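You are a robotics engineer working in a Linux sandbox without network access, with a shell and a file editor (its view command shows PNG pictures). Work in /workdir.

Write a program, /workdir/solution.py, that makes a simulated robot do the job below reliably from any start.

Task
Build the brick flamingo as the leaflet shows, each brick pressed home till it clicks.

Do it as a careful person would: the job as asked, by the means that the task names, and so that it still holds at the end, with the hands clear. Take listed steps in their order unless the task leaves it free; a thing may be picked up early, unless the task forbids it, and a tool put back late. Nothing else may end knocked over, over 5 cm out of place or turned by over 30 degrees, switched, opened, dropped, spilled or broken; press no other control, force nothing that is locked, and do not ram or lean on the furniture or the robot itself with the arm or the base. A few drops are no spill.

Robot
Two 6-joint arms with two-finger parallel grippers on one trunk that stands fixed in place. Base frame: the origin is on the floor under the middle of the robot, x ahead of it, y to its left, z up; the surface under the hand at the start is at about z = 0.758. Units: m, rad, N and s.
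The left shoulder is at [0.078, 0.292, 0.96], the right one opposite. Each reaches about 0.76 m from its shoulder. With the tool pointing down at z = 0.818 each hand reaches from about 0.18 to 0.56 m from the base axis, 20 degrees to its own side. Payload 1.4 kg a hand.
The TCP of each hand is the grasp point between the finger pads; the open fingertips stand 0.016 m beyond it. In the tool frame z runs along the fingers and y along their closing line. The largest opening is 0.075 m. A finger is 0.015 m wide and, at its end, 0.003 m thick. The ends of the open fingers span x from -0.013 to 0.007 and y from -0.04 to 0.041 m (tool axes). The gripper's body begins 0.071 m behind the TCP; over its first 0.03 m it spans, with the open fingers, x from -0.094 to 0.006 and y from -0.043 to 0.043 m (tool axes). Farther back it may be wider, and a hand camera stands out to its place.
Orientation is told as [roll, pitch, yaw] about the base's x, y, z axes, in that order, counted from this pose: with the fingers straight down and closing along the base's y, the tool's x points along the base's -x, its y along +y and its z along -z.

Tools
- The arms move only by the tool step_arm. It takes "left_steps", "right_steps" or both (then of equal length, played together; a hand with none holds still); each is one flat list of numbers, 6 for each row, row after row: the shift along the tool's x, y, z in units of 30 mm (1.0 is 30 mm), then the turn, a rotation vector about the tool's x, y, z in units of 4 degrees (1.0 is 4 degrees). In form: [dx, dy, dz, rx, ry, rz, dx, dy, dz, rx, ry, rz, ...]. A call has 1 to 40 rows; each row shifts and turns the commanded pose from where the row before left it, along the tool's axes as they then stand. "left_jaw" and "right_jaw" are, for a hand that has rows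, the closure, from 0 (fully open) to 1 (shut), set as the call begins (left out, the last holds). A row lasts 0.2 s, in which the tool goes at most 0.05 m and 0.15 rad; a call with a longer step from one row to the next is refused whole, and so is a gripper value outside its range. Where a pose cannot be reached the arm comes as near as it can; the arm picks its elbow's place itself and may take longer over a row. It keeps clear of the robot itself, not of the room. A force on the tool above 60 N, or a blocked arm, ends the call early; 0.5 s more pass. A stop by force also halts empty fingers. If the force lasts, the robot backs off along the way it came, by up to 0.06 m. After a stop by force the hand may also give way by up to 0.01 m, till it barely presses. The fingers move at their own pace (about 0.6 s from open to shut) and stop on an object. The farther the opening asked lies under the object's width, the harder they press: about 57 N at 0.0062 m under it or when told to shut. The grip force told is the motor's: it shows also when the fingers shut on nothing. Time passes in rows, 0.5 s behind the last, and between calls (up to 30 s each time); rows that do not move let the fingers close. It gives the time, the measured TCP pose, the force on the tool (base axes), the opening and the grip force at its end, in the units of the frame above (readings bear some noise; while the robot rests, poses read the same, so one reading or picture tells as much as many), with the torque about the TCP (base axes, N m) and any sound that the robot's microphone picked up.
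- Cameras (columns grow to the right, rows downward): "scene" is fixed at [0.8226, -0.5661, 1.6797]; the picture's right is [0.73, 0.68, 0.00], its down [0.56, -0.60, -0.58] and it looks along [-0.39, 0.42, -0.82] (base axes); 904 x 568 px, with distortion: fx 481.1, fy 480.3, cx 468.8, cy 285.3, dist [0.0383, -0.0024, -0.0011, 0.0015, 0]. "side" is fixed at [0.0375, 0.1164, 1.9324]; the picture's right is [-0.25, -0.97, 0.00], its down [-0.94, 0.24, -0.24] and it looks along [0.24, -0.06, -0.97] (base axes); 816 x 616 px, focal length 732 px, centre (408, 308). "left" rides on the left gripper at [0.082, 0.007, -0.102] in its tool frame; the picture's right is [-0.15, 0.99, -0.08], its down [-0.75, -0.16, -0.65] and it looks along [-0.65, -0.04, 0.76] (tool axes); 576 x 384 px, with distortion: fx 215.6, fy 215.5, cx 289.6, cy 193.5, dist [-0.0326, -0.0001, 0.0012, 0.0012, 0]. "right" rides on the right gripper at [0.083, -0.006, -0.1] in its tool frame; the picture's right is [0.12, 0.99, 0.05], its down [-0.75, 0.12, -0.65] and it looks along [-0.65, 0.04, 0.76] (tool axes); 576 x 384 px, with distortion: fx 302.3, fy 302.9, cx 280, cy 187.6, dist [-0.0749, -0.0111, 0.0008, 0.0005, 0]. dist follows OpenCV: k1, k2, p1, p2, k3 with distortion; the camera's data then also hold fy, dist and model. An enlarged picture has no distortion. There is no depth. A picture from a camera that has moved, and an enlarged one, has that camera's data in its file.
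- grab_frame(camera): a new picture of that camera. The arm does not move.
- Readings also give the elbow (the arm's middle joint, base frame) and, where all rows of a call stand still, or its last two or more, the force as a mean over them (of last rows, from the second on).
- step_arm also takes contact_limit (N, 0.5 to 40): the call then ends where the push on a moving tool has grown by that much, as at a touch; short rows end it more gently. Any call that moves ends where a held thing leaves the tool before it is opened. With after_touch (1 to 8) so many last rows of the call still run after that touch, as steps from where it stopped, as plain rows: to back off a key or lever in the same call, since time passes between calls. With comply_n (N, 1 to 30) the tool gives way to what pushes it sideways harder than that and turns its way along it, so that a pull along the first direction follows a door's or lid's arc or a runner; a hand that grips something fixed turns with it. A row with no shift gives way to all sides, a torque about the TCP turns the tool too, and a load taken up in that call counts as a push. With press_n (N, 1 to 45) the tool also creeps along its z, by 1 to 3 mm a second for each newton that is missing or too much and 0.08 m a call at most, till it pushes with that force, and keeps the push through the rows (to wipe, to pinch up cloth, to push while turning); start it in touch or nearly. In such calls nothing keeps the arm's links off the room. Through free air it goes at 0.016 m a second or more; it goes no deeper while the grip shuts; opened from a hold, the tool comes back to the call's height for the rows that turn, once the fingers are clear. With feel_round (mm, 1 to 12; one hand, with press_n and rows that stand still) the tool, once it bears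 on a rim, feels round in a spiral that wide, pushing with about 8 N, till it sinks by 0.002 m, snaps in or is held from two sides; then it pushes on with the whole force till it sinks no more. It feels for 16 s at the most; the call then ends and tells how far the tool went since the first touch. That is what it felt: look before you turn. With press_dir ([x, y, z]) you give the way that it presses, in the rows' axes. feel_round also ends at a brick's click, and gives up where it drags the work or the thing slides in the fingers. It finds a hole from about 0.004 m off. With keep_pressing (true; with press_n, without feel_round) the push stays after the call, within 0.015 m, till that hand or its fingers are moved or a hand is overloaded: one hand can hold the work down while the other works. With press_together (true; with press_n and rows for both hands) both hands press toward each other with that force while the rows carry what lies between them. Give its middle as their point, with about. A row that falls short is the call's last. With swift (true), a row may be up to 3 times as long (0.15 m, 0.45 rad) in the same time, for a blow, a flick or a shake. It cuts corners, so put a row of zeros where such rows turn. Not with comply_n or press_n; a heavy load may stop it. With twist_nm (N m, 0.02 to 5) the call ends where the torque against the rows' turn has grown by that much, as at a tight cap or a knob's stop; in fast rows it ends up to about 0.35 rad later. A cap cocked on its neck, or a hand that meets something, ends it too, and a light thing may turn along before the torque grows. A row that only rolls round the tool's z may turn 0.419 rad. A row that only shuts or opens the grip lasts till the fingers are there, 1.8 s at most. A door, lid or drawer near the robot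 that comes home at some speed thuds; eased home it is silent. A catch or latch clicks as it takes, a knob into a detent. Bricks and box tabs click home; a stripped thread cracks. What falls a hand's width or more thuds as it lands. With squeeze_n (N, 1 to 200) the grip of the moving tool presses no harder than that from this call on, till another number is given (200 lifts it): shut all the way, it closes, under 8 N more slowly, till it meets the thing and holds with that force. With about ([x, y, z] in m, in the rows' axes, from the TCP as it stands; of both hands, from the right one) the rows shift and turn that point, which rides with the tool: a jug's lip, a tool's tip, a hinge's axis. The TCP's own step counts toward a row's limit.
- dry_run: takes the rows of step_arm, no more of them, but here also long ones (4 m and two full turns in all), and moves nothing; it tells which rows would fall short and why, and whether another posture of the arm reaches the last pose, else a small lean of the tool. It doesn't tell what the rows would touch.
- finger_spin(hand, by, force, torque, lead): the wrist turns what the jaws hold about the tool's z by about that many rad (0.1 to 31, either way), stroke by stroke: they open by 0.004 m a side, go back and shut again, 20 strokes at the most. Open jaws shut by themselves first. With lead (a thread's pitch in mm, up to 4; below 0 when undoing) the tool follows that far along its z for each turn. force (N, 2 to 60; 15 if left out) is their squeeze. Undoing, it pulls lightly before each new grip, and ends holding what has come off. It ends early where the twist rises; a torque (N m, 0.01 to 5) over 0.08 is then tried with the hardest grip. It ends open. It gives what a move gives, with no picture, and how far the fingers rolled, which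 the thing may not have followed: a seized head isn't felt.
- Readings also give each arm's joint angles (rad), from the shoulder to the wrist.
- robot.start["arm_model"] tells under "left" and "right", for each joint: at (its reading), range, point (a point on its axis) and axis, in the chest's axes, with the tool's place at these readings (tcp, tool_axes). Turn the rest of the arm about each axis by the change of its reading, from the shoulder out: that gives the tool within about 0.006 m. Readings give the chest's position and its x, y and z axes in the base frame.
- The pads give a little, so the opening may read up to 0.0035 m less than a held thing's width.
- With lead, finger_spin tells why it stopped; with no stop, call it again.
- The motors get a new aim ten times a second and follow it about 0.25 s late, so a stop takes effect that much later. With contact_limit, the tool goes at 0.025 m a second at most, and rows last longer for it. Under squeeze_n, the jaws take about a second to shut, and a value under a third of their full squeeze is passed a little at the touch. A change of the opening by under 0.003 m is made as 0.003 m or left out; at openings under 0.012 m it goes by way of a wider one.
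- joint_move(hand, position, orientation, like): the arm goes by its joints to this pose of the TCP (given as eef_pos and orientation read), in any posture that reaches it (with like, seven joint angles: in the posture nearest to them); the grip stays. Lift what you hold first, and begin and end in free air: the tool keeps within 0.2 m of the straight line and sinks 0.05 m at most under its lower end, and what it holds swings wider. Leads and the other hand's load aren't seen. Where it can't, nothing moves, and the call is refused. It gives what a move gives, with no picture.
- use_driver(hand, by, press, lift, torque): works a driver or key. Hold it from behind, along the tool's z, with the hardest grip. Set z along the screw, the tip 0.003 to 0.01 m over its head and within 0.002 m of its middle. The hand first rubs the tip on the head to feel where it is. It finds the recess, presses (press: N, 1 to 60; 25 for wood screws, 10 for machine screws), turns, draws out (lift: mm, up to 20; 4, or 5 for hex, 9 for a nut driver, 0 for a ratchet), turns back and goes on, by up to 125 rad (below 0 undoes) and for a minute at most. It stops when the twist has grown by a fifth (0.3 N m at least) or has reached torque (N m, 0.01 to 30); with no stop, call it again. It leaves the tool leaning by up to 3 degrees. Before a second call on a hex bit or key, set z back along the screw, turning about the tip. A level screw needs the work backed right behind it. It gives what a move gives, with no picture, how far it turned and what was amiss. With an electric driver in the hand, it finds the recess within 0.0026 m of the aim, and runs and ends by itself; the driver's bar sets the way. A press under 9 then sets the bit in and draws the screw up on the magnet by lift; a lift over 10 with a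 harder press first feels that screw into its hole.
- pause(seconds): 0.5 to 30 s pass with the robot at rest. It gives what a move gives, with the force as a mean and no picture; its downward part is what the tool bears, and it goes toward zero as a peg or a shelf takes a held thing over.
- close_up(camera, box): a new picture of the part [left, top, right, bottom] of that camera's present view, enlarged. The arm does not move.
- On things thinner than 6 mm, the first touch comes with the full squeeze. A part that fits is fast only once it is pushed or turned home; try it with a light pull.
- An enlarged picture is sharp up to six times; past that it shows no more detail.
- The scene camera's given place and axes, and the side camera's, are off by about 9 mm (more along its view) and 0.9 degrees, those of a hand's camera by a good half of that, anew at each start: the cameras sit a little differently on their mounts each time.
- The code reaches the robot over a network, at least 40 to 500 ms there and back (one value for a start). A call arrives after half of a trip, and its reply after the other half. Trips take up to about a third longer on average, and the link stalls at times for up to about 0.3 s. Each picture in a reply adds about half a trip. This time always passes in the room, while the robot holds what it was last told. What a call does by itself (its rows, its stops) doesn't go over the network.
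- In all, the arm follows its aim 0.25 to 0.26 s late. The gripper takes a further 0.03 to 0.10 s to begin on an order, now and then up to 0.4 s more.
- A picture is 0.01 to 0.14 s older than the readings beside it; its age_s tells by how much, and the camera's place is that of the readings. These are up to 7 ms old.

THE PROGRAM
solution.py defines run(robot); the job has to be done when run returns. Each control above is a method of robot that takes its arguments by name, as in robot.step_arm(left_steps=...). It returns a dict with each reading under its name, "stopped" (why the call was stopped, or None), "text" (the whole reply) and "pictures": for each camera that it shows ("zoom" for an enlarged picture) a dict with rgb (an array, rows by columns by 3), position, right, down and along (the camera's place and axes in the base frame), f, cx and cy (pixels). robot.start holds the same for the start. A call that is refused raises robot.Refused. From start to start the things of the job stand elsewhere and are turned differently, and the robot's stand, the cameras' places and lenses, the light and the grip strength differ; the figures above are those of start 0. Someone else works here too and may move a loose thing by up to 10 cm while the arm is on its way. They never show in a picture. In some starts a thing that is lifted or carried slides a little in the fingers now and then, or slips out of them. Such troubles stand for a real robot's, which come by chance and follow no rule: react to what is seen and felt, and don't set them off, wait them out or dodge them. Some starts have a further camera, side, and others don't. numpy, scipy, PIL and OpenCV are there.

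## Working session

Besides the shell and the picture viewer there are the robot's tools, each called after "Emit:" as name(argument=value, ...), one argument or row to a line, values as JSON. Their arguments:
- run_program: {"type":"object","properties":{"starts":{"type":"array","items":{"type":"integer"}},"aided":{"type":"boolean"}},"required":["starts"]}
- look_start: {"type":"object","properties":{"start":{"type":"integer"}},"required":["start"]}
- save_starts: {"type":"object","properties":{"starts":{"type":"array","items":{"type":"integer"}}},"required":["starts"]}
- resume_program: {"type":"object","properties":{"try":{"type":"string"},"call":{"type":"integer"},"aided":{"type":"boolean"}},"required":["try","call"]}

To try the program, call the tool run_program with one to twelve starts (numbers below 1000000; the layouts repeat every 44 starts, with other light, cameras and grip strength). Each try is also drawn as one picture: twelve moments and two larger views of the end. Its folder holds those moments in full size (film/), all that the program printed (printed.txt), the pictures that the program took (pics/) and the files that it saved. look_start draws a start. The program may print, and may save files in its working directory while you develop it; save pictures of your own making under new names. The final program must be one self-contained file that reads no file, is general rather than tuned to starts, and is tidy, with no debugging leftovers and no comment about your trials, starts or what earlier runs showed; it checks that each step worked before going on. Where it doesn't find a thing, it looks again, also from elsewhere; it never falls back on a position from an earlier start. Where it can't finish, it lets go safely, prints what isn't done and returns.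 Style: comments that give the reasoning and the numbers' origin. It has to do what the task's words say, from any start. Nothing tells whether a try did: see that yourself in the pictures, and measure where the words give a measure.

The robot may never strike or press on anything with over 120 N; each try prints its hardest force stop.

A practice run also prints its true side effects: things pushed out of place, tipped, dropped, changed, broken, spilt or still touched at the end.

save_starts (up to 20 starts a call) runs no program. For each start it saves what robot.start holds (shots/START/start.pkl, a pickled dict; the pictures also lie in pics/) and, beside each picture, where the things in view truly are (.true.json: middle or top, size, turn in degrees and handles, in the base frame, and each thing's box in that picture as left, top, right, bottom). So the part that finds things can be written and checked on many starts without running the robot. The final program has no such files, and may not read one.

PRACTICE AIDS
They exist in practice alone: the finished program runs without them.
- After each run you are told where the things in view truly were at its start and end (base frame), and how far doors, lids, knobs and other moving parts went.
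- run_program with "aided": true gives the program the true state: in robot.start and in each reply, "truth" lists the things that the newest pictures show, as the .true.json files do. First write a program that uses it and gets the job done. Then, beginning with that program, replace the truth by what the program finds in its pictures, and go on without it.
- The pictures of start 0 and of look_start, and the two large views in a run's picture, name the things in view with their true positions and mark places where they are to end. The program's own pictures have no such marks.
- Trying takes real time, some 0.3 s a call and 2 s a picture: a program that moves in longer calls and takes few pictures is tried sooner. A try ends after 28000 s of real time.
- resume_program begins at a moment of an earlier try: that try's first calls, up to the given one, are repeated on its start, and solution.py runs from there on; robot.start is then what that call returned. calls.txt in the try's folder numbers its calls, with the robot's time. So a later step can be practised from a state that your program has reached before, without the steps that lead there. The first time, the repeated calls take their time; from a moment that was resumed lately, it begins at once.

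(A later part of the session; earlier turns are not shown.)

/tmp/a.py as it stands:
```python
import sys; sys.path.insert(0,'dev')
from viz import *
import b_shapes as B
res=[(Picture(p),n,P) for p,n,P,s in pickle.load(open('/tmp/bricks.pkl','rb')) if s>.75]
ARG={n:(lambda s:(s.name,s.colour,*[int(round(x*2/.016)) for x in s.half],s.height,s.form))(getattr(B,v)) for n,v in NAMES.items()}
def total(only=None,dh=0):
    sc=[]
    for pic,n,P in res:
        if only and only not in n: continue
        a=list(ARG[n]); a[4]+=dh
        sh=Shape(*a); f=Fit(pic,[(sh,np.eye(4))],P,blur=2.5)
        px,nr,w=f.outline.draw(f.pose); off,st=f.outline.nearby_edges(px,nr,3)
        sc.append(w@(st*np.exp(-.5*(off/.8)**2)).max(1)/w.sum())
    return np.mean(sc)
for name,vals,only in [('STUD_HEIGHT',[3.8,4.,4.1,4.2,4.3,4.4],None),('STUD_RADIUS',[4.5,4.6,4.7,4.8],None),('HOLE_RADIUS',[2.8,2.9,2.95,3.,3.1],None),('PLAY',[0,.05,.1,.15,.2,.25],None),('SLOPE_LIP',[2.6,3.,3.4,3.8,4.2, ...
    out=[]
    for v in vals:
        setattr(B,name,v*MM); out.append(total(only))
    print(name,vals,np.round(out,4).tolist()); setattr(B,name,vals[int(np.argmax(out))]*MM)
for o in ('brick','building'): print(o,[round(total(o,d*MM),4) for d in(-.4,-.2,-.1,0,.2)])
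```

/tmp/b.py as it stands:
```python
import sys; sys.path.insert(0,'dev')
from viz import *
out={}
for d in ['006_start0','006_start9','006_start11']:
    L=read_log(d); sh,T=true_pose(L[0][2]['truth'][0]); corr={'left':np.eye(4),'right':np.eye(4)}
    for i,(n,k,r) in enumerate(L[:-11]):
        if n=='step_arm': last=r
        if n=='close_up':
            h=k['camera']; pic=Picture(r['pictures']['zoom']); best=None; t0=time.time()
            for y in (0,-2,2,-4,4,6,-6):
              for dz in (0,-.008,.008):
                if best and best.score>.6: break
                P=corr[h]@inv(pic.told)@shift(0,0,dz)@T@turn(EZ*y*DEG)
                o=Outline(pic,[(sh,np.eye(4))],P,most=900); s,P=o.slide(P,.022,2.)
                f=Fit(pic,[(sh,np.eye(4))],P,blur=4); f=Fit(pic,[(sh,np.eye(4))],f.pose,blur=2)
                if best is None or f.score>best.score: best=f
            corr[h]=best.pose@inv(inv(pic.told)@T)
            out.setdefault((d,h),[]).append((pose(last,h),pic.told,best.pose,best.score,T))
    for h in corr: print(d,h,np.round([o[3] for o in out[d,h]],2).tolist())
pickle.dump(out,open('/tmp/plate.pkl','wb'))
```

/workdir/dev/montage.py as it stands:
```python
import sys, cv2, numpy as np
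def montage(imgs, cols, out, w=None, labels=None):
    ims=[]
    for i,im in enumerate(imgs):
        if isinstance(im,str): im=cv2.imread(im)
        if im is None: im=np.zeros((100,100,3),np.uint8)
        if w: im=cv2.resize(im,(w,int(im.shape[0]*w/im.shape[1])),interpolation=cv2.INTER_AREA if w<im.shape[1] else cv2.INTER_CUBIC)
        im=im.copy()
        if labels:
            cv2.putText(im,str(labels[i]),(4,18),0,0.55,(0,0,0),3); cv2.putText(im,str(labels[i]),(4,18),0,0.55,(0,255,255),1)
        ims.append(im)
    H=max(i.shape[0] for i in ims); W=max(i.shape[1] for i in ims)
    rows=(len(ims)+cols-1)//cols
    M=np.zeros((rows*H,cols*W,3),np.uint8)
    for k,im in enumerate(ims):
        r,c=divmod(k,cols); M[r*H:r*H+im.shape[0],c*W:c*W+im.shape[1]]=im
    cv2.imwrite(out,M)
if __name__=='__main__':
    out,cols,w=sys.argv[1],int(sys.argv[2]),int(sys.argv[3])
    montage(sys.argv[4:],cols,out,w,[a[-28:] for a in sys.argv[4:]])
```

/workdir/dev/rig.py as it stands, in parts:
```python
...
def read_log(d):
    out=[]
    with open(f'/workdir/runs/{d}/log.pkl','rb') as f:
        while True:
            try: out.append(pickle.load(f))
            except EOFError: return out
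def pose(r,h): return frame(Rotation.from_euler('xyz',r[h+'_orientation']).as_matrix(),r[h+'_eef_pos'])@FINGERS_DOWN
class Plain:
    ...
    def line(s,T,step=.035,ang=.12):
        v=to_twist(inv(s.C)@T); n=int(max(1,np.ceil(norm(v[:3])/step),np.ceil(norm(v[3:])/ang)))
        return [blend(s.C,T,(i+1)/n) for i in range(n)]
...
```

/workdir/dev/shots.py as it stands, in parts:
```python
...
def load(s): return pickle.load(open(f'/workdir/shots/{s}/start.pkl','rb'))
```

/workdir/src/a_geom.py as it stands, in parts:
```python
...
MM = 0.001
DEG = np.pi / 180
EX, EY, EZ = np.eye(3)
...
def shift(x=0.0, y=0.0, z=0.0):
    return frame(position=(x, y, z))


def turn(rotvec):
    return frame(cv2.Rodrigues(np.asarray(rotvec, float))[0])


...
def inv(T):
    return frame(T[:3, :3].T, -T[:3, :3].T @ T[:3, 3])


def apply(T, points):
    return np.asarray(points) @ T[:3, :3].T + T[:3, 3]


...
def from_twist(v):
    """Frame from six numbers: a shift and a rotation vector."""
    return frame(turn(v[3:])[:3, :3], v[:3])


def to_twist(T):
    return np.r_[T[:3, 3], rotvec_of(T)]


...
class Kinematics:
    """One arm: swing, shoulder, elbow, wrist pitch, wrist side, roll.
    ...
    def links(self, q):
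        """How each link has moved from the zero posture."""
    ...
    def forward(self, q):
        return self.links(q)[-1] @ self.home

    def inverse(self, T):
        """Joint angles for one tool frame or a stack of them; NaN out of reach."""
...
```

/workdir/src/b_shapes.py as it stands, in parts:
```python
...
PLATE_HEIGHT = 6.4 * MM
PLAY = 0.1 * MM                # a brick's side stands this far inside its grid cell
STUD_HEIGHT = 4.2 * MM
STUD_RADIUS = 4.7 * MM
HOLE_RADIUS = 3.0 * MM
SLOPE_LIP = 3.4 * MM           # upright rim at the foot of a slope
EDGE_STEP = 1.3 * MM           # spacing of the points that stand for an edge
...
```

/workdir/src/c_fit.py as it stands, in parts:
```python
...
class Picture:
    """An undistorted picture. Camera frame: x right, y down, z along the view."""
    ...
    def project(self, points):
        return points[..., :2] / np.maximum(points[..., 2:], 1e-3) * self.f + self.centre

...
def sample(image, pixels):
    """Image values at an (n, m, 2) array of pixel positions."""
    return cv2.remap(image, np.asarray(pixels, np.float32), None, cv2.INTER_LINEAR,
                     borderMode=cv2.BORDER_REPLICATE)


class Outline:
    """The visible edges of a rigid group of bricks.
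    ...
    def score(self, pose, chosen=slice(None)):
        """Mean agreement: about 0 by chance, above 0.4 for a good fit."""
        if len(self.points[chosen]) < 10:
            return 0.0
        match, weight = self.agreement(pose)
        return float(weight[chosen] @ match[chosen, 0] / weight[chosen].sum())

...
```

```bash
cd /workdir && sed -i 's/^PLAY = 0.1/PLAY = 0.2/; s/^STUD_HEIGHT = 4.2/STUD_HEIGHT = 4.3/; s/^HOLE_RADIUS = 3.0/HOLE_RADIUS = 2.95/; s/^SLOPE_LIP = 3.4/SLOPE_LIP = 5.4/' src/b_shapes.py && python3 - <<'EOF'
s=open('/tmp/a.py').read()
s=s.replace("if s>.75","if s>.7").replace("[2.6,3.,3.4,3.8,4.2,4.8,5.4]","[4.8,5.,5.2,5.4,5.6,5.8,6.,6.4,6.8]").replace("[3.8,4.,4.1,4.2,4.3,4.4]","[4.2,4.3,4.4,4.5,4.6]").replace("(-.4,-.2,-.1,0,.2)","(-.8,-.6,-.4,-.2,0)").replace("[0,.05,.1,.15,.2,.25]","[.15,.2,.25,.3]").replace("P,blur=2.5)","P,blur=5)").replace("[4.5,4.6,4.7,4.8]","[4.6,4.65,4.7]")
open('/tmp/a.py','w').write(s)
EOF
python3 /tmp/a.py
cat > /tmp/c.py <<'EOF'
import sys; sys.path.insert(0,'dev')
from viz import *
out=pickle.load(open('/tmp/plate.pkl','rb'))
am=pickle.load(open('/workdir/shots/0/start.pkl','rb'))['arm_model']
def torque(kin,q):
    Ls=kin.links(q); P=[apply(Ls[i],kin.points[i]) for i in range(6)]
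    tcp=kin.forward(q)
    ms=[(1.0,(P[1]+P[2])/2,1),(1.0,(P[2]+P[3])/2,2),(.8,(P[3]+P[4])/2,3),(.9,apply(tcp,[-.044,0,-.1]),5)]
    return np.array([sum(np.cross(c-P[j],[0,0,-9.81*m])@(Ls[j][:3,:3]@kin.AXES[j]) for m,c,l in ms if l>=j) for j in range(6)])
for (d,h),obs in out.items():
    kin=Kinematics(am[h],[0,0,.96])
    Q=np.array([kin.inverse(o[0]) for o in obs]); TQ=np.array([torque(kin,q) for q in Q])
    mount=inv(obs[0][0])@obs[0][1]
    print('==',d,h,'mount spread',np.std([to_twist(inv(mount)@inv(o[0])@o[1]) for o in obs],0)*1000)
    def res(x,mode,raw=False):
        r=[]
        for q,tq,o in zip(Q,TQ,obs):
            q=kin.inverse(o[1]@inv(mount))
            qq=q+x[:6]+(x[15:21]*tq if mode>0 else 0)
            W=kin.forward(qq)@mount@from_twist(x[6:12])@o[2]
            e=to_twist(inv(o[4]@shift(x[12],x[13],x[21])@turn(EZ*x[14]))@W); r.append(np.r_[e[:3]/MM,e[3:]/DEG*3])
        if raw: return np.array(r)
        w=np.r_[np.ones(14),np.full(20,.3)][:,None]
        return np.r_[(np.array(r)*w).ravel(),x[:6]/.04,x[6:9]/.004,x[9:12]/.008,x[12:14]/.0005,x[14]/.005,x[15:21]/.01,x[21]/.0005]
    for mode in(0,1):
        s=optimize.least_squares(res,np.zeros(22),args=(mode,),x_scale=.01); x=s.x; r=res(x,mode,True)
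        print(mode,'rms',r[:14].std(0)/[1,1,1,3,3,3],'dq',x[:6]/DEG,'mount',x[6:9]/MM,x[9:12]/DEG,'flex',x[15:21]*1000)
    if d=='006_start9' and h=='right': print(r/[1,1,1,3,3,3])
EOF
python3 /tmp/c.py
```

```text
STUD_HEIGHT [4.2, 4.3, 4.4, 4.5, 4.6] [0.6421, 0.6431, 0.6413, 0.635, 0.6256]
STUD_RADIUS [4.6, 4.65, 4.7] [0.6399, 0.6478, 0.6431]
HOLE_RADIUS [2.8, 2.9, 2.95, 3.0, 3.1] [0.6175, 0.6499, 0.6478, 0.6342, 0.5902]
PLAY [0.15, 0.2, 0.25, 0.3] [0.6435, 0.6499, 0.6527, 0.6477]
SLOPE_LIP [4.8, 5.0, 5.2, 5.4, 5.6, 5.8, 6.0, 6.4, 6.8] [0.5569, 0.5623, 0.5691, 0.5775, 0.5883, 0.5996, 0.6113, 0.6367, 0.6496]
brick [np.float64(0.661), np.float64(0.6627), np.float64(0.6627), np.float64(0.6609), np.float64(0.6569)]
building [np.float64(0.7011), np.float64(0.711), np.float64(0.7142), np.float64(0.7118), np.float64(0.7036)]
== 006_start0 left mount spread [0.27 0.49 0.26 2.17 1.22 1.36]
0 rms [5.02 1.99 3.01 0.23 0.36 0.19] dq [ 0.59 -2.25  3.   -2.23 -1.1   1.15] mount [-7.09 -8.16 -2.94] [-0.33  0.29  0.38] flex [0. 0. 0. 0. 0. 0.]
1 rms [4.88 2.01 0.84 0.21 0.3  0.18] dq [ 0.26 -8.19  3.75 -2.99 -0.6   1.5 ] mount [-5.16 -9.6  -0.52] [-0.21  0.02  0.07] flex [ 0.    7.23  2.63  4.39 14.93 -0.01]
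== 006_start0 right mount spread [0.31 0.25 0.26 1.11 1.07 1.19]
0 rms [4.03 4.28 1.69 0.08 0.32 0.1 ] dq [-0.5   2.34 -1.98  1.27  0.68  0.5 ] mount [-0.64 -2.71 -6.68] [0.37 0.44 0.36] flex [0. 0. 0. 0. 0. 0.]
1 rms [3.99 4.2  1.12 0.2  0.27 0.1 ] dq [-0.64  4.26 -0.55  1.55  0.82  0.76] mount [ 0.53 -3.25 -6.92] [0.4  0.38 0.25] flex [  0.    -2.47  -7.41  10.47 -15.91  -0.01]
== 006_start9 left mount spread [0.18 0.21 0.19 0.79 0.83 0.53]
0 rms [3.22 5.93 0.56 0.19 0.24 0.23] dq [-0.7   0.84 -0.72 -0.35  2.21 -1.06] mount [-7.19  0.17 -4.47] [-0.27 -0.15  0.24] flex [0. 0. 0. 0. 0. 0.]
1 rms [3.21 5.9  0.56 0.18 0.24 0.23] dq [-0.7   0.8  -0.05 -0.24  2.19 -1.05] mount [-7.04 -0.14 -3.75] [-0.29 -0.12  0.26] flex [ 0.   -0.11 -2.07  1.01  9.9  -0.  ]
== 006_start9 right mount spread [0.26 0.36 0.2  1.86 0.79 0.94]
0 rms [1.54 6.2  1.09 0.36 0.24 0.18] dq [ 1.15  0.53  0.04  0.46 -3.5   1.99] mount [-0.96  3.64 -0.01] [ 0.02 -0.23 -0.3 ] flex [0. 0. 0. 0. 0. 0.]
1 rms [1.48 6.04 1.03 0.38 0.22 0.18] dq [ 1.13 -1.35  1.46 -0.01 -3.59  2.12] mount [-0.65  1.85  1.55] [ 0.02 -0.13 -0.21] flex [-0.    2.55 -4.54 25.62 -9.1  -0.  ]
[[-1.44  8.57 -0.34 -0.54 -0.21  0.21]
 [ 0.36  9.13  0.48 -0.47 -0.1   0.01]
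 [-0.05  9.36 -1.03  0.36  0.03  0.16]
 [ 1.18 10.12  0.18 -0.25  0.25 -0.32]
 [ 1.4  -0.97 -1.07 -0.11 -0.35 -0.28]
 [ 0.69 -3.76  1.   -0.05  0.01 -0.12]
 [-0.96 -7.8  -0.31 -0.43 -0.09  0.19]
 [-4.43  1.68  0.97  0.88  0.21  0.1 ]
 [-0.44 -5.75  0.77  0.38  0.43  0.16]
 [ 0.19 -5.23 -1.4   0.36  0.27 -0.08]
 [ 0.23 -3.7   0.29 -0.1  -0.01 -0.28]
 [ 0.52 -1.17 -0.39 -0.04 -0.27 -0.03]
 [ 1.76 -0.37  2.74 -0.03  0.12 -0.2 ]
 [ 0.66 -3.62 -0.35 -0.31 -0.14 -0.15]
 [ 0.49 -2.61 -1.17  0.29 -0.14 -0.13]
 [ 0.2  -3.13 -1.    0.29 -0.14 -0.06]
 [-0.35 -4.   -0.83  0.29 -0.1   0.05]
 [ 0.02 -2.9  -0.89  0.32 -0.14 -0.06]
 [-0.64 -3.93 -1.21  0.27 -0.13  0.06]
 [ 0.05 -2.75 -1.06  0.29 -0.13 -0.07]
 [-1.57 -5.44 -1.29  0.24 -0.06  0.26]
 [ 0.68 -2.49 -1.16  0.39 -0.13 -0.16]
 [ 0.66 -1.92 -0.89  0.41 -0.15 -0.19]
 [ 0.48 -1.57 -0.7   0.4  -0.16 -0.2 ]
 [ 0.7  -1.28 -0.49  0.38 -0.15 -0.21]
 [-0.33 -2.88 -1.01  0.38 -0.2  -0.02]
 [-1.02 -3.52 -1.03  0.31 -0.16  0.13]
 [-1.91 -4.3  -0.72  0.36 -0.12  0.21]
 [-1.41 -4.25 -1.37  0.23 -0.11  0.21]
 [-1.5  -4.97 -1.32  0.14 -0.08  0.24]
 [-1.67 -4.81 -1.3   0.18 -0.12  0.22]
 [-1.52 -5.09 -1.67  0.22 -0.12  0.2 ]
 [-1.64 -5.18 -1.34  0.25 -0.05  0.24]
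 [ 0.7  -2.02 -0.85  0.41 -0.19 -0.18]]
== 006_start11 left mount spread [0.29 0.27 0.21 1.   1.32 0.91]
0 rms [4.72 1.31 2.38 0.26 0.36 0.15] dq [-1.1  -3.09  3.68 -3.6   0.9  -1.81] mount [-1.7   0.46 -1.26] [-0.25  0.22  0.3 ] flex [0. 0. 0. 0. 0. 0.]
1 rms [4.58 1.41 1.05 0.41 0.22 0.13] dq [-1.33 -6.    4.61 -4.05  1.17 -1.58] mount [-0.36  0.53 -0.46] [-0.08  0.06  0.13] flex [ 0.    4.67 -0.53  4.45  2.9   0.  ]
== 006_start11 right mount spread [0.3  0.32 0.28 0.83 1.73 1.21]
0 rms [5.   3.59 3.1  0.52 0.53 0.16] dq [-0.47  3.77 -4.6   4.94 -0.31  0.25] mount [-2.47  2.9   3.27] [1.23 0.15 0.2 ] flex [-0.  0.  0.  0.  0.  0.]
1 rms [4.45 3.28 0.7  0.65 0.56 0.15] dq [-0.59 10.27 -7.86  5.73 -0.49  0.65] mount [0.47 2.95 0.58] [1.03 0.13 0.06] flex [ -0.    -6.95   0.4   20.86 -43.46   0.02]
```

```bash
cd /workdir && sed -i 's/^PLAY = 0.2 /PLAY = 0.25 /; s/^STUD_RADIUS = 4.7/STUD_RADIUS = 4.65/; s/^HOLE_RADIUS = 2.95/HOLE_RADIUS = 2.9/; s/^SLOPE_LIP = 5.4/SLOPE_LIP = 6.6/' src/b_shapes.py && cat > /tmp/d.py <<'EOF'
import sys; sys.path.insert(0,'dev')
from viz import *
exec(open('/tmp/c.py').read().split('for (d,h)')[0])
for (d,h),obs in out.items():
    kin=Kinematics(am[h],[0,0,.96])
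    Q=np.array([kin.inverse(o[0]) for o in obs]); TQ=np.array([torque(kin,q) for q in Q])
    mount=inv(obs[0][0])@obs[0][1]
    Q=np.array([kin.inverse(o[1]@inv(mount)) for o in obs])
    def E(x): return np.array([kin.inverse(o[4]@shift(x[12],x[13],x[21])@turn(EZ*x[14])@inv(mount@from_twist(x[6:12])@o[2])) for o in obs])-Q
    def res(x):
        r=np.nan_to_num(E(x)-x[:6]-x[15:21]*TQ)/[.015,.003,.003,.003,.005,.005]
        return np.r_[r[:15].ravel(),x[:6]/.04,x[6:9]/.004,x[9:12]/.008,x[12:14]/.0005,x[14]/.005,x[15:21]/.01,x[21]/.0005]
    x=optimize.least_squares(res,np.zeros(22),x_scale=.01).x
    e=E(x)
    print('==',d,h,'mount',x[6:9]/MM,x[9:12]/DEG,'mean',np.nanmean(e,0)*1000,'std',np.nanstd(e[:15],0)*1000)
    if (d,h) in (('006_start9','right'),('006_start0','right')):
        for i in range(len(Q)): print(i,np.round(Q[i],2),np.round((Q[i]-Q[i-1])*1000).astype(int),np.round(e[i]*1000).astype(int))
EOF
python3 /tmp/d.py
```

```text
== 006_start0 left mount [ -8.08 -11.58 -12.89] [-0.25  0.31  0.38] mean [ -2.32  -0.98   6.84 -39.57 -10.44  42.72] std [19.42 16.27 27.64 13.53 12.25 18.27]
== 006_start0 right mount [  5.29  -2.41 -16.6 ] [-0.25 -0.01 -0.24] mean [ -6.8   78.87 -63.55  30.07  16.06  13.65] std [16.5  13.24 20.39 11.01  8.42 14.69]
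0 [ 0.56  0.71 -0.27 -0.6  -0.01 -0.17] [   42   171  -341    97  -147 -1045] [-35  82 -80  43  25  40]
1 [ 0.64  0.26  0.22 -0.74  0.05  1.29] [  81 -450  494 -144   51 1461] [-12 113 -92  25  15  16]
2 [ 0.66  0.55 -0.04 -0.63  0.07  1.29] [  21  291 -266  113   27   -5] [ -11  113 -119   51   12   16]
3 [ 0.44  0.45  0.02 -0.65  0.32  0.9 ] [-228 -101   61  -20  249 -392] [ 11  73 -60  32  11   2]
4 [ 0.77  0.55 -0.2  -0.49 -0.3  -0.42] [  331   102  -221   163  -625 -1317] [-21  80 -76  31  25  26]
5 [ 0.47  0.43  0.09 -0.8   0.11 -0.29] [-298 -120  296 -310  416  133] [-32  80 -58  28  26  41]
6 [ 0.54  0.11  0.52 -1.13  0.01 -0.34] [  70 -320  430 -327  -99  -54] [-53  81 -45  10  44  53]
7 [ 0.46  0.41  0.15 -0.88  0.28  0.5 ] [ -75  301 -370  249  265  847] [ -2  83 -77  42  15  13]
8 [ 0.54  0.52 -0.23 -0.43  0.16  0.87] [  73  114 -378  444 -114  362] [ -1  71 -54  28  15   6]
9 [ 0.68  0.76 -0.61 -0.19 -0.19 -0.5 ] [  144   237  -387   245  -352 -1366] [-17  89 -96  44  24  21]
10 [ 0.82  0.78 -0.56 -0.21 -0.24  0.49] [144  17  57 -21 -56 987] [-25  68 -46  18  18  27]
11 [ 0.36  0.52 -0.13 -0.53  0.35  0.43] [-468 -261  428 -326  590  -56] [ -1  87 -79  41  14  14]
12 [ 0.49  0.43  0.1  -0.75  0.29  1.05] [ 132  -90  229 -212  -52  616] [  7  68 -51  27  11  -2]
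13 [ 0.55  0.42  0.27 -1.08  0.18  0.49] [  59   -7  170 -338 -108 -556] [-14  84 -79  45  21  20]
14 [ 0.54  0.49  0.21 -0.81  0.13  0.84] [ -5  68 -63 275 -55 352] [ -2  75 -56  26  13  10]
15 [ 0.55  0.5   0.18 -0.78  0.13  0.84] [  3  10 -31  28  -1  -2] [  0  76 -55  26  13   8]
16 [ 0.54  0.5   0.15 -0.76  0.13  0.84] [ -7   2 -27  25  -1   2] [ -2  76 -56  26  14   9]
17 [ 0.53  0.5   0.12 -0.74  0.13  0.85] [ -6   4 -29  20   2   8] [ -1  76 -58  28  14   9]
18 [ 0.52  0.52  0.08 -0.71  0.13  0.86] [ -9  16 -36  25  -1   8] [ -3  75 -58  29  14   9]
19 [ 0.52  0.52  0.07 -0.7   0.13  0.87] [ -8  -1 -17  15   2   7] [ -1  76 -59  29  14   9]
20 [ 0.54  0.54  0.04 -0.67  0.16  0.9 ] [ 24  22 -24  26  27  28] [ -1  72 -56  28  12   6]
21 [ 0.54  0.54  0.04 -0.67  0.15  0.89] [-5  0  0 -3 -5 -4] [  4  73 -56  28  13   7]
22 [ 0.52  0.54  0.07 -0.69  0.14  0.88] [-14  -4  22 -17 -12 -12] [  3  76 -56  27  15   9]
23 [ 0.5   0.52  0.08 -0.71  0.13  0.86] [-19 -18  14 -15 -12 -16] [  3  77 -58  28  15   9]
24 [ 0.49  0.51  0.09 -0.72  0.11  0.84] [-12 -11  13 -15 -20 -18] [  1  78 -59  28  16  10]
25 [ 0.49  0.5   0.1  -0.73  0.11  0.84] [ 2 -3  6 -5  1  0] [ -1  78 -60  29  16  10]
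26 [ 0.5   0.5   0.1  -0.73  0.11  0.85] [ 3  0 -1  0  1  1] [ -4  78 -59  28  14  10]
27 [ 0.5   0.5   0.09 -0.71  0.11  0.85] [ 2  2 -9 13  4  5] [ -5  76 -57  28  14   9]
28 [ 0.5   0.5   0.09 -0.71  0.12  0.85] [ 2 -1  3  4  4  2] [ -5  77 -59  28  13   8]
29 [ 0.5   0.5   0.08 -0.71  0.12  0.86] [ 5  1 -6  3  5  8] [ -4  76 -60  30  13   8]
30 [ 0.51  0.5   0.08 -0.7   0.13  0.86] [ 4  0 -3  2  2  1] [ -3  75 -57  27  12   8]
31 [ 0.52  0.52  0.07 -0.69  0.14  0.88] [ 15  15 -16  10  19  18] [ -3  74 -57  28  12   7]
32 [ 0.54  0.54  0.04 -0.67  0.15  0.89] [ 17  22 -23  23  10  11] [ -3  72 -55  27  12   7]
33 [ 0.52  0.53  0.07 -0.7   0.14  0.88] [-20  -7  25 -26 -13 -14] [  3  76 -58  28  15   8]
== 006_start9 left mount [-9.03  0.59 -1.55] [ 0.14 -0.12  0.32] mean [ -0.28  22.29 -23.32  -7.14  28.79 -37.76] std [13.22 28.88 51.16 24.11  4.55 12.96]
== 006_start9 right mount [ -1.56  19.1  -20.05] [-0.1  -0.24 -0.38] mean [ 17.64  77.85 -18.31 -39.5  -54.87  56.32] std [17.08 16.56 27.   13.87  8.4  15.83]
0 [ 0.67  0.67 -0.16 -0.9   0.35  0.51] [ -86  -53   75 -283  237 -129] [ 49  53  18 -59 -69  24]
1 [ 0.66  0.57 -0.09 -0.81  0.35  0.94] [  -4 -102   67   90    4  422] [ 56  47  34 -71 -71  21]
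2 [ 0.86  0.8  -0.5  -0.49  0.06  1.06] [ 199  233 -410  315 -288  119] [ 35  41  42 -58 -58  36]
3 [ 0.77  0.57 -0.06 -0.86  0.19  0.95] [ -87 -232  444 -371  124 -108] [ 50  62  10 -50 -70  33]
4 [ 0.69  0.71 -0.47 -0.51  0.14 -0.1 ] [  -82   143  -414   356   -43 -1047] [ 20  71 -10 -44 -50  57]
5 [ 0.63  0.57 -0.27 -0.55  0.33  1.02] [ -66 -142  204  -46  189 1116] [ 34  78 -17 -42 -61  44]
6 [ 0.65  0.58 -0.15 -0.74  0.38  1.01] [  20   11  117 -186   45   -2] [ 30  87 -39 -32 -64  44]
7 [ 0.76  1.14 -1.08 -0.21 -0.03 -0.36] [  114   552  -928   526  -413 -1376] [  5  67   3 -38 -46  66]
8 [ 0.87  0.54 -0.18 -0.63 -0.02  1.07] [ 114 -594  893 -417   14 1429] [  3  89 -30 -32 -55  67]
9 [ 0.87  0.88 -0.62 -0.4   0.05  1.07] [  -3  341 -439  230   67    7] [ 11  87 -44 -17 -58  64]
10 [ 0.68  0.65 -0.3  -0.61  0.26  0.65] [-188 -234  318 -208  214 -429] [ 27  85 -32 -31 -58  53]
11 [ 0.7   0.65 -0.28 -0.68  0.05 -0.5 ] [   20    -1    26   -71  -206 -1150] [ 11  78 -19 -44 -48  61]
12 [ 0.81  0.36  0.19 -1.03 -0.12 -0.58] [ 109 -290  468 -349 -171  -77] [  0  95 -28 -53 -42  74]
13 [ 0.71  0.61 -0.16 -0.83  0.19  0.26] [-103  247 -345  195  308  845] [ 22  94 -49 -25 -55  55]
14 [ 0.77  0.7  -0.15 -0.69  0.1   0.62] [ 61  96   3 144 -90 353] [ 14  82 -26 -37 -53  61]
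15 [ 0.76  0.7  -0.15 -0.69  0.1   0.63] [-13   0  -2   2   2  13] [ 14  84 -27 -36 -53  61]
16 [ 0.77  0.7  -0.15 -0.69  0.1   0.62] [ 13  -1   5  -4  -3 -13] [ 11  84 -28 -36 -53  61]
17 [ 0.75  0.7  -0.17 -0.66  0.1   0.63] [-16   1 -22  25   3  16] [ 14  82 -24 -38 -53  61]
18 [ 0.75  0.7  -0.2  -0.64  0.1   0.64] [ -5   1 -29  20   0   5] [ 12  81 -25 -36 -53  61]
19 [ 0.75  0.71 -0.22 -0.62  0.1   0.63] [  0   4 -24  25   1  -1] [ 14  79 -21 -38 -53  60]
20 [ 0.77  0.72 -0.24 -0.6   0.13  0.66] [ 26  17 -20  21  24  23] [ 10  79 -22 -36 -55  59]
21 [ 0.77  0.72 -0.24 -0.6   0.12  0.66] [-6  0  0 -4 -4 -1] [ 16  80 -24 -35 -52  60]
22 [ 0.75  0.72 -0.23 -0.62  0.11  0.65] [-17  -1  18 -16 -10  -9] [ 16  80 -23 -36 -52  61]
23 [ 0.74  0.71 -0.22 -0.63  0.1   0.63] [-13  -7   6  -7 -16 -16] [ 16  80 -21 -38 -52  61]
24 [ 0.72  0.7  -0.2  -0.64  0.08  0.62] [-17 -19  22 -18 -15 -16] [ 16  82 -23 -38 -51  61]
25 [ 0.73  0.7  -0.2  -0.64  0.08  0.62] [ 4  0  2  0  0 -2] [ 11  81 -24 -38 -51  62]
26 [ 0.73  0.7  -0.2  -0.64  0.08  0.62] [ 1  1 -4  5  2  3] [ 10  80 -22 -39 -52  61]
27 [ 0.73  0.7  -0.2  -0.64  0.08  0.62] [ 4 -1 -4  0  0 -1] [  8  81 -23 -38 -52  62]
28 [ 0.73  0.7  -0.21 -0.63  0.09  0.62] [ 3  1 -5  8  4  5] [ 10  79 -22 -38 -54  60]
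29 [ 0.74  0.7  -0.21 -0.63  0.09  0.62] [ 7 -1 -5  1  4  1] [ 10  80 -23 -38 -55  60]
30 [ 0.75  0.7  -0.22 -0.63  0.09  0.63] [ 7  2 -3  2  0  7] [  9  79 -21 -39 -55  61]
31 [ 0.76  0.71 -0.23 -0.61  0.11  0.65] [ 14  15 -16  18  20  17] [ 10  78 -22 -37 -54  60]
32 [ 0.78  0.73 -0.25 -0.59  0.12  0.66] [ 16  15 -18  16  11   8] [ 10  78 -21 -37 -55  59]
33 [ 0.75  0.73 -0.23 -0.61  0.11  0.64] [-24  -2  18 -21 -11 -11] [ 16  80 -22 -38 -51  61]
== 006_start11 left mount [ 2.7   2.41 -4.01] [ 0.1   0.15 -0.03] mean [-44.48 -51.39  78.66 -89.36  38.86   8.32] std [14.89  7.39 16.41 12.5   8.32 12.19]
== 006_start11 right mount [-3.64 11.65 -3.28] [ 0.25 -0.18 -0.12] mean [-13.23  97.12 -93.49  95.89  -5.69  40.54] std [15.9   6.46 14.16 11.78  4.02 14.28]
```

```bash
cd /workdir && python3 - <<'EOF'
s=open('/tmp/b.py').read()
s=s.replace("            corr[h]=best.pose","""            for rep in range(2):
                c=[best.pose@shift(a*.016,b*.016) for a in range(-2,3) for b in range(-2,3)]
                P=max(c,key=lambda P:Outline(pic,[(sh,np.eye(4))],P).score(P))
                best=Fit(pic,[(sh,np.eye(4))],P,blur=2)
            corr[h]=best.pose""")
open('/tmp/b.py','w').write(s)
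EOF
time OMP_NUM_THREADS=1 python3 /tmp/b.py | cut -c1-120; python3 /tmp/c.py | head -34
```

```text
006_start0 left [0.86, 0.9, 0.82, 0.91, 0.84, 0.83, 0.83, 0.84, 0.88, 0.92, 0.96, 0.93, 0.88, 0.88, 0.76, 0.76, 0.73, 0.
006_start0 right [1.03, 0.98, 1.01, 0.98, 1.01, 1.02, 1.03, 1.01, 0.95, 0.97, 0.97, 0.96, 1.01, 1.02, 0.94, 0.96, 0.97, 
006_start9 left [0.84, 0.95, 0.82, 0.82, 0.74, 0.86, 0.91, 0.84, 0.79, 0.78, 0.74, 0.92, 0.74, 0.81, 0.72, 0.73, 0.73, 0
006_start9 right [1.04, 0.94, 0.95, 0.96, 0.91, 0.86, 0.94, 0.98, 0.88, 0.95, 0.91, 0.94, 0.88, 0.96, 0.84, 0.85, 0.83, 
006_start11 left [0.85, 0.89, 0.81, 0.86, 0.86, 0.8, 0.77, 0.76, 0.79, 0.79, 0.8, 0.83, 0.86, 0.92, 0.8, 0.78, 0.78, 0.7
006_start11 right [0.83, 0.92, 0.79, 0.88, 0.82, 0.85, 0.89, 0.87, 0.87, 0.81, 0.81, 0.83, 0.9, 0.87, 0.81, 0.82, 0.86, 
== 006_start0 left mount spread [0.27 0.49 0.26 2.17 1.22 1.36]
0 rms [16.29  1.53  1.19  0.17  0.26  0.16] dq [-0.44 -0.63  2.56 -3.95 -1.2   2.03] mount [-3.24  3.57 -1.34] [0.24 0.55 0.53] flex [0. 0. 0. 0. 0. 0.]
1 rms [16.11  1.7   0.99  0.18  0.27  0.16] dq [-0.49 -0.55 10.74 -4.15 -1.26  2.13] mount [-2.33  4.64 -1.5 ] [0.33 0.62 0.56] flex [  0.    -0.6  -21.96  -8.77   8.08  -0.  ]
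== 006_start0 right mount spread [0.31 0.25 0.26 1.11 1.07 1.19]
0 rms [15.36  1.65  0.72  0.12  0.22  0.1 ] dq [-0.48 -1.02  0.08  2.72  0.91  0.04] mount [-4.77 -6.06 12.36] [0.35 0.09 0.24] flex [0. 0. 0. 0. 0. 0.]
1 rms [15.27  1.07  0.68  0.26  0.22  0.1 ] dq [-0.6  -0.72  0.75  2.74  0.93  0.39] mount [-3.77 -7.04 12.18] [0.4  0.13 0.23] flex [  0.     0.22  -4.83  20.64 -30.94   0.  ]
== 006_start9 left mount spread [0.18 0.21 0.19 0.79 0.83 0.53]
0 rms [0.63 0.65 0.56 0.12 0.18 0.18] dq [-0.71 -0.14  0.7  -1.07  1.81 -1.86] mount [-1.41  0.83 -3.3 ] [-0.03 -0.08  0.08] flex [0. 0. 0. 0. 0. 0.]
1 rms [0.7  0.42 0.42 0.09 0.16 0.17] dq [-0.74 -0.6   0.08 -1.    1.88 -1.89] mount [-1.39 -0.18 -2.61] [-0.04 -0.14  0.04] flex [ 0.    0.72  1.19  8.53 -2.29 -0.  ]
== 006_start9 right mount spread [0.26 0.36 0.2  1.86 0.79 0.94]
0 rms [14.67  3.15  1.35  0.33  0.26  0.17] dq [ 1.1  -1.26 -3.66  5.42 -3.33  2.48] mount [ -0.67 -18.61  18.95] [ 0.5   0.   -0.09] flex [0. 0. 0. 0. 0. 0.]
1 rms [14.65  3.13  1.45  0.34  0.27  0.17] dq [ 1.08 -1.09 -4.3   5.56 -3.31  2.51] mount [ -0.38 -19.42  19.7 ] [ 0.46  0.01 -0.09] flex [ 0.   -0.24  1.08  4.73  6.2  -0.01]
[[51.52 -1.53  0.75 -0.19 -0.19  0.28]
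 [-9.06 -1.85 -0.04 -0.09 -0.26  0.01]
 [-0.25 -1.2   0.67  0.59 -0.02  0.14]
 [-7.38  2.46 -0.46  0.08  0.16 -0.35]
 [ 0.48 -2.7  -0.75 -0.21 -0.23 -0.19]
 [-3.6  -3.02 -0.1   0.2  -0.24 -0.1 ]
 [-9.76 -4.06 -0.76 -0.04 -0.26  0.19]
 [ 0.86 -0.56  4.98  0.7   0.68  0.12]
 [-1.29  2.65  0.05  0.49  0.25  0.1 ]
 [ 1.85 -0.66  1.1   0.53  0.23 -0.1 ]
 [-3.54 -2.16  0.01  0.08 -0.14 -0.24]
 [-3.04  0.1  -0.71 -0.26  0.04  0.09]
 [-6.13  8.7  -0.75 -0.36  0.38 -0.04]
 [-6.4   1.74 -0.8  -0.21 -0.11 -0.09]
 [-1.63  2.   -2.3   0.24 -0.29 -0.12]
 [-1.87  1.46 -2.11  0.22 -0.26 -0.05]
 [-2.49  0.63 -1.98  0.23 -0.24  0.05]
 [-1.59  1.29 -1.93  0.24 -0.28 -0.04]
 [-1.86  0.02 -2.05  0.22 -0.28  0.07]
 [-0.69  0.73 -1.77  0.19 -0.29 -0.05]
 [-2.52 -2.64 -1.85  0.2  -0.23  0.27]
 [-0.27  0.49 -1.7   0.36 -0.29 -0.14]
real	1m56.747s
user	1m46.866s
sys	0m1.302s
```

```bash
cd /workdir && sed -i 's/x_scale=.01); x=s.x/x_scale=.01,loss="cauchy",f_scale=3); x=s.x/; s/r\[:14\].std(0)/r[1:15].std(0)/' /tmp/c.py && sed -i 's/w=np.r_\[np.ones(14)/w=np.r_[0,np.ones(13)/' /tmp/c.py && python3 /tmp/c.py | grep -v "^ \[" ; python3 /tmp/c.py | grep "^ \[" | head -15
```

```text
== 006_start0 left mount spread [0.27 0.49 0.26 2.17 1.22 1.36]
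0 rms [16.52  0.91  0.97  0.08  0.14  0.15] dq [ 0.98  0.03  0.43 -2.57 -0.91  0.89] mount [-3.51 -1.39 -0.22] [0.03 0.02 0.09] flex [0. 0. 0. 0. 0. 0.]
1 rms [16.56  0.91  0.64  0.12  0.19  0.16] dq [-0.43 -3.86  1.74 -2.99 -0.75  1.82] mount [-3.68 -2.79 -0.04] [0.   0.21 0.2 ] flex [ 0.    3.69  2.64 -3.19 10.55 -0.01]
== 006_start0 right mount spread [0.31 0.25 0.26 1.11 1.07 1.19]
0 rms [16.24  0.55  0.51  0.06  0.12  0.12] dq [-0.89  0.2   0.16  1.81  0.89  0.37] mount [-0.11 -2.66  1.85] [0.11 0.13 0.09] flex [0. 0. 0. 0. 0. 0.]
1 rms [16.23  0.56  0.53  0.14  0.16  0.11] dq [-1.15  1.66 -1.87  2.15  0.86  0.64] mount [ 0.21 -3.17  2.56] [0.17 0.22 0.14] flex [ -0.    -1.05   1.48   8.68 -12.79  -0.  ]
== 006_start9 left mount spread [0.18 0.21 0.19 0.79 0.83 0.53]
0 rms [0.62 0.64 0.56 0.11 0.17 0.16] dq [-0.72 -0.1   0.65 -1.01  1.84 -1.87] mount [-1.45  0.91 -3.33] [-0.06 -0.08  0.08] flex [0. 0. 0. 0. 0. 0.]
1 rms [0.73 0.38 0.41 0.1  0.15 0.15] dq [-0.75 -0.58 -0.06 -0.96  1.91 -1.89] mount [-1.41 -0.05 -2.6 ] [-0.06 -0.14  0.04] flex [ 0.    0.71  1.64  7.67 -1.65 -0.  ]
== 006_start9 right mount spread [0.26 0.36 0.2  1.86 0.79 0.94]
0 rms [1.18 0.84 1.02 0.21 0.18 0.16] dq [ 0.83  1.   -1.63  1.48 -3.09  3.25] mount [-1.41 -0.81 -0.17] [ 0.19 -0.04 -0.15] flex [0. 0. 0. 0. 0. 0.]
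1 rms [1.09 0.81 0.91 0.22 0.17 0.15] dq [ 0.83  0.38 -1.22  1.31 -3.14  3.28] mount [-1.22 -1.5   0.34] [ 0.16 -0.01 -0.12] flex [-0.    0.94 -1.6  10.8  -2.71  0.  ]
[[62.51 -1.34 -0.63 -0.24 -0.02  0.32]
== 006_start11 left mount spread [0.29 0.27 0.21 1.   1.32 0.91]
0 rms [0.87 0.43 0.75 0.11 0.1  0.13] dq [-1.13 -0.35  0.5  -3.58  1.44 -1.07] mount [-4.38 -0.06 -5.34] [0.07 0.06 0.21] flex [0. 0. 0. 0. 0. 0.]
1 rms [0.91 0.53 0.66 0.19 0.16 0.13] dq [-1.81 -3.39  2.33 -4.15  1.61 -0.6 ] mount [-4.52  0.63 -7.13] [0.02 0.13 0.24] flex [-0.    3.07  1.51 -0.74  9.86 -0.  ]
== 006_start11 right mount spread [0.3  0.32 0.28 0.83 1.73 1.21]
0 rms [1.   3.21 0.71 0.2  0.07 0.16] dq [ 0.19  0.88 -0.6   5.33 -0.12  0.63] mount [-0.46 -2.96  3.82] [ 0.36 -0.45 -0.33] flex [-0.  0.  0.  0.  0.  0.]
1 rms [0.93 3.2  0.59 0.23 0.1  0.16] dq [-0.3   2.19 -3.16  5.49 -0.2   0.93] mount [-0.27 -2.59  3.69] [ 0.38 -0.32 -0.26] flex [-0.   -0.99  4.48  5.11 -6.97  0.  ]
 [-0.13 -0.45  0.33 -0.23 -0.02  0.08]
 [ 0.03 -1.09 -0.4   0.2  -0.02  0.23]
 [-0.1   0.76  0.28 -0.13  0.23 -0.23]
 [ 2.31 -0.12 -0.9  -0.2  -0.2  -0.17]
 [ 1.23  1.35  0.87  0.03  0.06 -0.03]
 [-1.33 -1.37 -0.6  -0.19  0.02  0.26]
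 [-1.9   0.78  2.06  0.56  0.48  0.17]
 [-1.07 -0.39  1.16  0.19  0.19  0.22]
 [ 0.65 -0.06 -0.53  0.09  0.22 -0.03]
 [ 1.04  0.52  0.24 -0.06  0.07 -0.18]
 [-0.02 -0.91 -0.51 -0.19 -0.12  0.1 ]
 [-0.9   0.8   1.23 -0.17  0.04 -0.06]
 [ 0.76  0.5  -0.75 -0.21 -0.07 -0.04]
 [ 0.76  0.91 -1.15 -0.02 -0.14 -0.06]
 [ 0.56  0.36 -0.94 -0.04 -0.11  0.01]
```

```bash
cd /workdir && cat > /tmp/e.py <<'EOF'
import sys; sys.path.insert(0,'dev')
from viz import *
am=pickle.load(open('/workdir/shots/0/start.pkl','rb'))['arm_model']
cal={'006_start9':{'left':([-0.72,-0.1,0.65,-1.01,1.84,-1.87],[-1.45,0.91,-3.33,-0.06,-0.08,0.08]),'right':([0.83,1.,-1.63,1.48,-3.09,3.25],0)},
'006_start11':{'left':([-1.13,-0.35,0.5,-3.58,1.44,-1.07],[-4.38,-0.06,-5.34,0.07,0.06,0.21]),'right':([0.19,0.88,-0.6,5.33,-0.12,0.63],0)}}
ims=[]
for d in cal:
    L=read_log(d)
    for i in (-8,-5):
        r=L[i-2][2]; pic=Picture(L[i][2]['pictures']['zoom'])
        T={h:(lambda k:k.forward(k.inverse(pose(r,h))+np.array(cal[d][h][0])*DEG))(Kinematics(am[h],[0,0,.96])) for h in('left','right')}
        C=T['left']@inv(pose(r,'left'))@pic.told@from_twist(np.array(cal[d]['left'][1])*([MM]*3+[DEG]*3))
        P=inv(C)@T['right']; print(inv(P)[:3,3]*1000,r['right_finger_gap'])
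        k=7
        a,b=np.meshgrid(np.arange(-70*k,30*k)/k*MM,np.arange(-70*k,30*k)/k*MM)
        X=np.dstack([a,0*a,b]) if i==-8 else np.dstack([0*a,a+.02,b])
        im=sample(pic.rgb,pic.project(apply(P,X)))[...,::-1]
        im=(255*(im/255)**.6).astype(np.uint8).copy()
        for g in range(0,100,10):
            cv2.line(im,(g*k,0),(g*k,700),(0,255,0) if g!=(70 if i==-8 else 50) else (0,0,255),1); cv2.line(im,(0,g*k),(700,g*k),(0,255,0) if g!=70 else (0,0,255),1)
        ims.append(im)
montage(ims,2,'view/m1.jpg')
EOF
python3 /tmp/e.py
```

```text
[ -37.13  296.33 -115.47] 0.0
[-277.13   97.71 -114.91] 0.032
[ -1.34 324.1  -94.91] 0.0
[-325.39    2.08 -115.32] 0.032
```

View /workdir/view/m1.jpg

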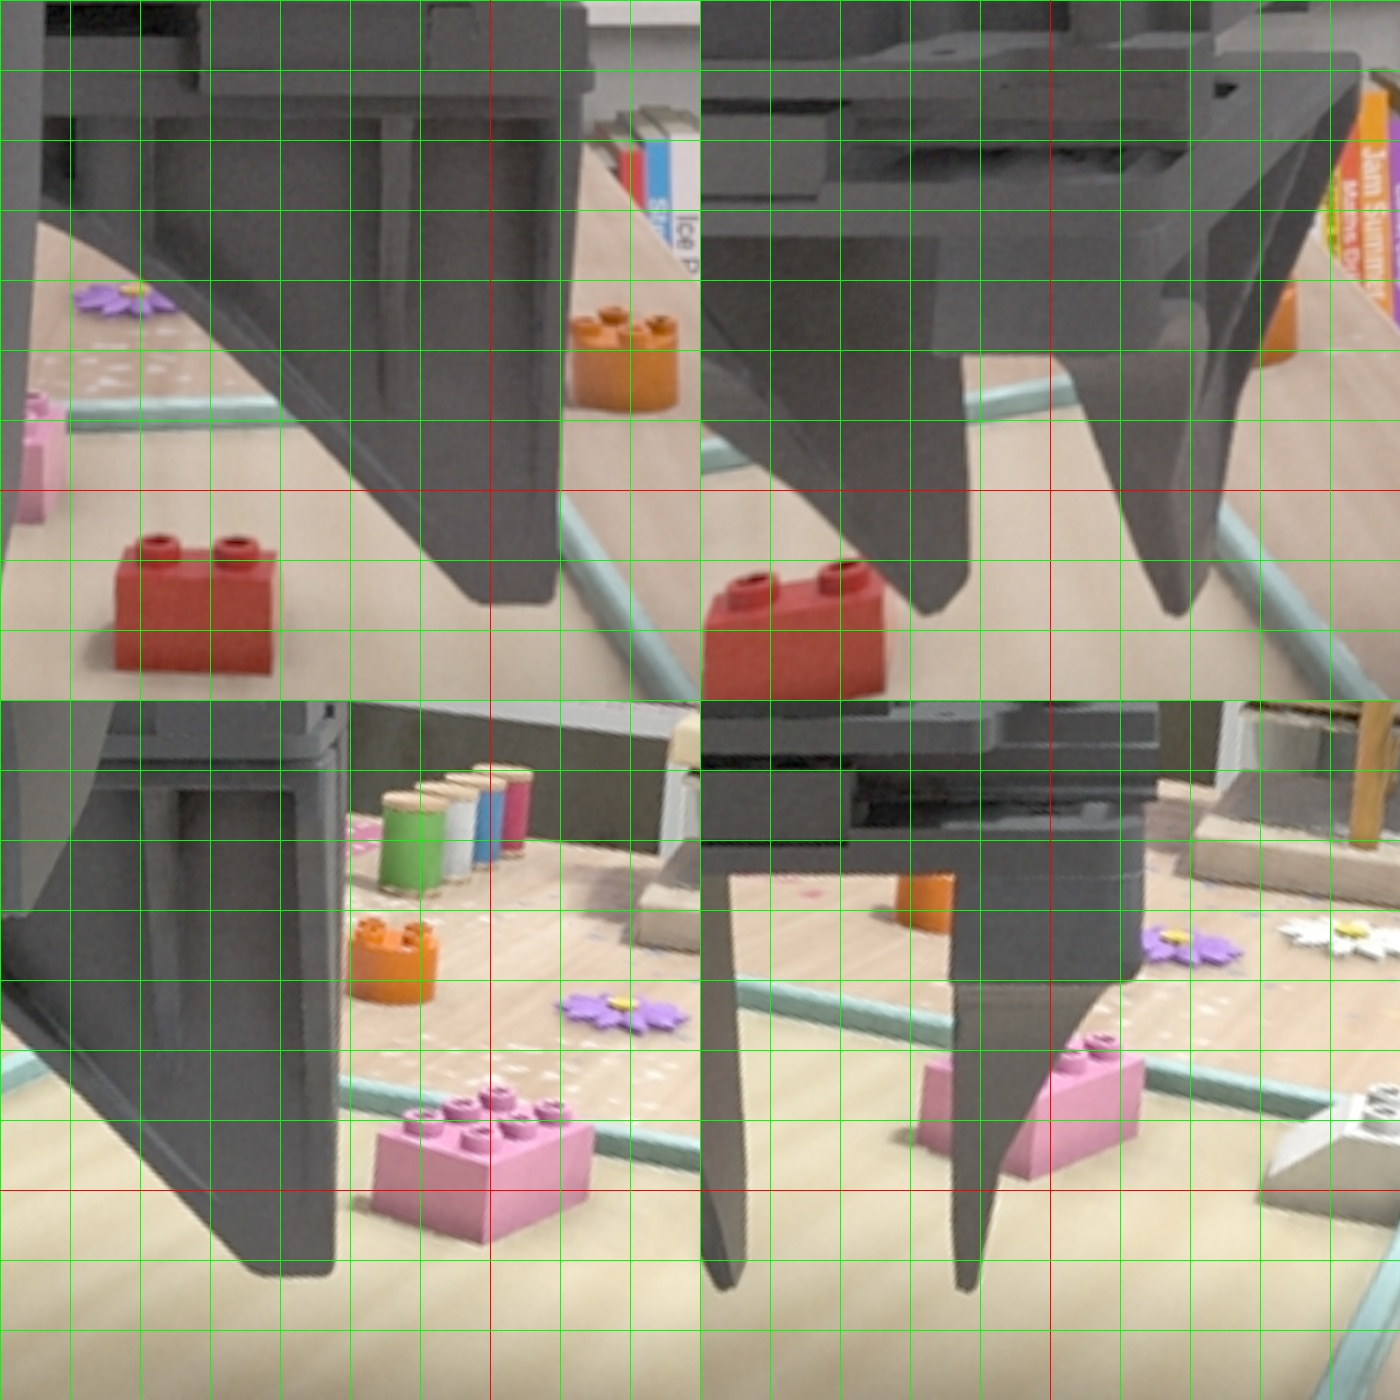

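```bash
cd /workdir && cat > /tmp/f.py <<'EOF'
import sys; sys.path.insert(0,'dev')
from viz import *
for d in ['006_start0','006_start9','007_start25']:
  L=read_log(d)
  for h in('left','right'):
    kin=Kinematics(L[0][2]['arm_model'][h],[0,0,.96]); C=pose(L[0][2],h); E=[];Tq=[]
    for n,k,r in L:
        if n=='step_arm' and h+'_steps' in k:
            for row in np.reshape(k[h+'_steps'],(-1,6)): C=C@from_twist(row*([.03]*3+[4*DEG]*3))
            M=pose(r,h); q=kin.inverse(M); Ls=kin.links(q)
            J=np.array([np.r_[np.cross(Ls[j][:3,:3]@kin.AXES[j],M[:3,3]-apply(Ls[j],kin.points[j])),Ls[j][:3,:3]@kin.AXES[j]] for j in range(6)])
            Tq.append(J@np.r_[r[h+'_wrist_force'],r[h+'_ft_torque']]); E.append(q-kin.inverse(C))
    E=np.array(E);Tq=np.array(Tq)
    print(d,h,'K',np.array([np.polyfit(E[:,j],Tq[:,j],1)[0] for j in range(6)]),'corr',np.array([np.corrcoef(E[:,j],Tq[:,j])[0,1] for j in range(6)]),'std',Tq.std(0))
EOF
python3 /tmp/f.py
```

```text
006_start0 left K [ 45.07 -39.17 119.82 -75.07   4.6    3.35] corr [ 0.54 -0.63  0.68 -0.34  0.31  0.19] std [0.35 0.78 1.68 1.3  0.11 0.13]
006_start0 right K [  4.64  -0.58   0.44 -57.52   5.97   0.1 ] corr [ 0.3  -0.06  0.02 -0.51  0.31  0.08] std [0.27 0.51 1.42 1.06 0.12 0.15]
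006_start9 left K [ 34.09 -37.56 109.7  -91.94   7.77  -0.97] corr [ 0.33 -0.81  0.81 -0.51  0.38 -0.06] std [0.38 0.63 1.57 1.29 0.13 0.13]
006_start9 right K [  4.16  -1.14   2.59 -67.97   4.66  -0.03] corr [ 0.27 -0.08  0.07 -0.55  0.33 -0.02] std [0.23 0.7  1.66 1.29 0.1  0.18]
007_start25 left K [ 41.02 -25.04  66.91 -57.5  -11.68   6.3 ] corr [ 0.83 -0.61  0.44 -0.29 -0.61  0.61] std [0.22 0.57 1.75 1.35 0.11 0.07]
007_start25 right K [  6.2  -34.49  57.34 -16.17   0.15   3.97] corr [ 0.22 -0.69  0.44 -0.14  0.01  0.49] std [0.13 0.4  1.31 1.01 0.08 0.07]
```

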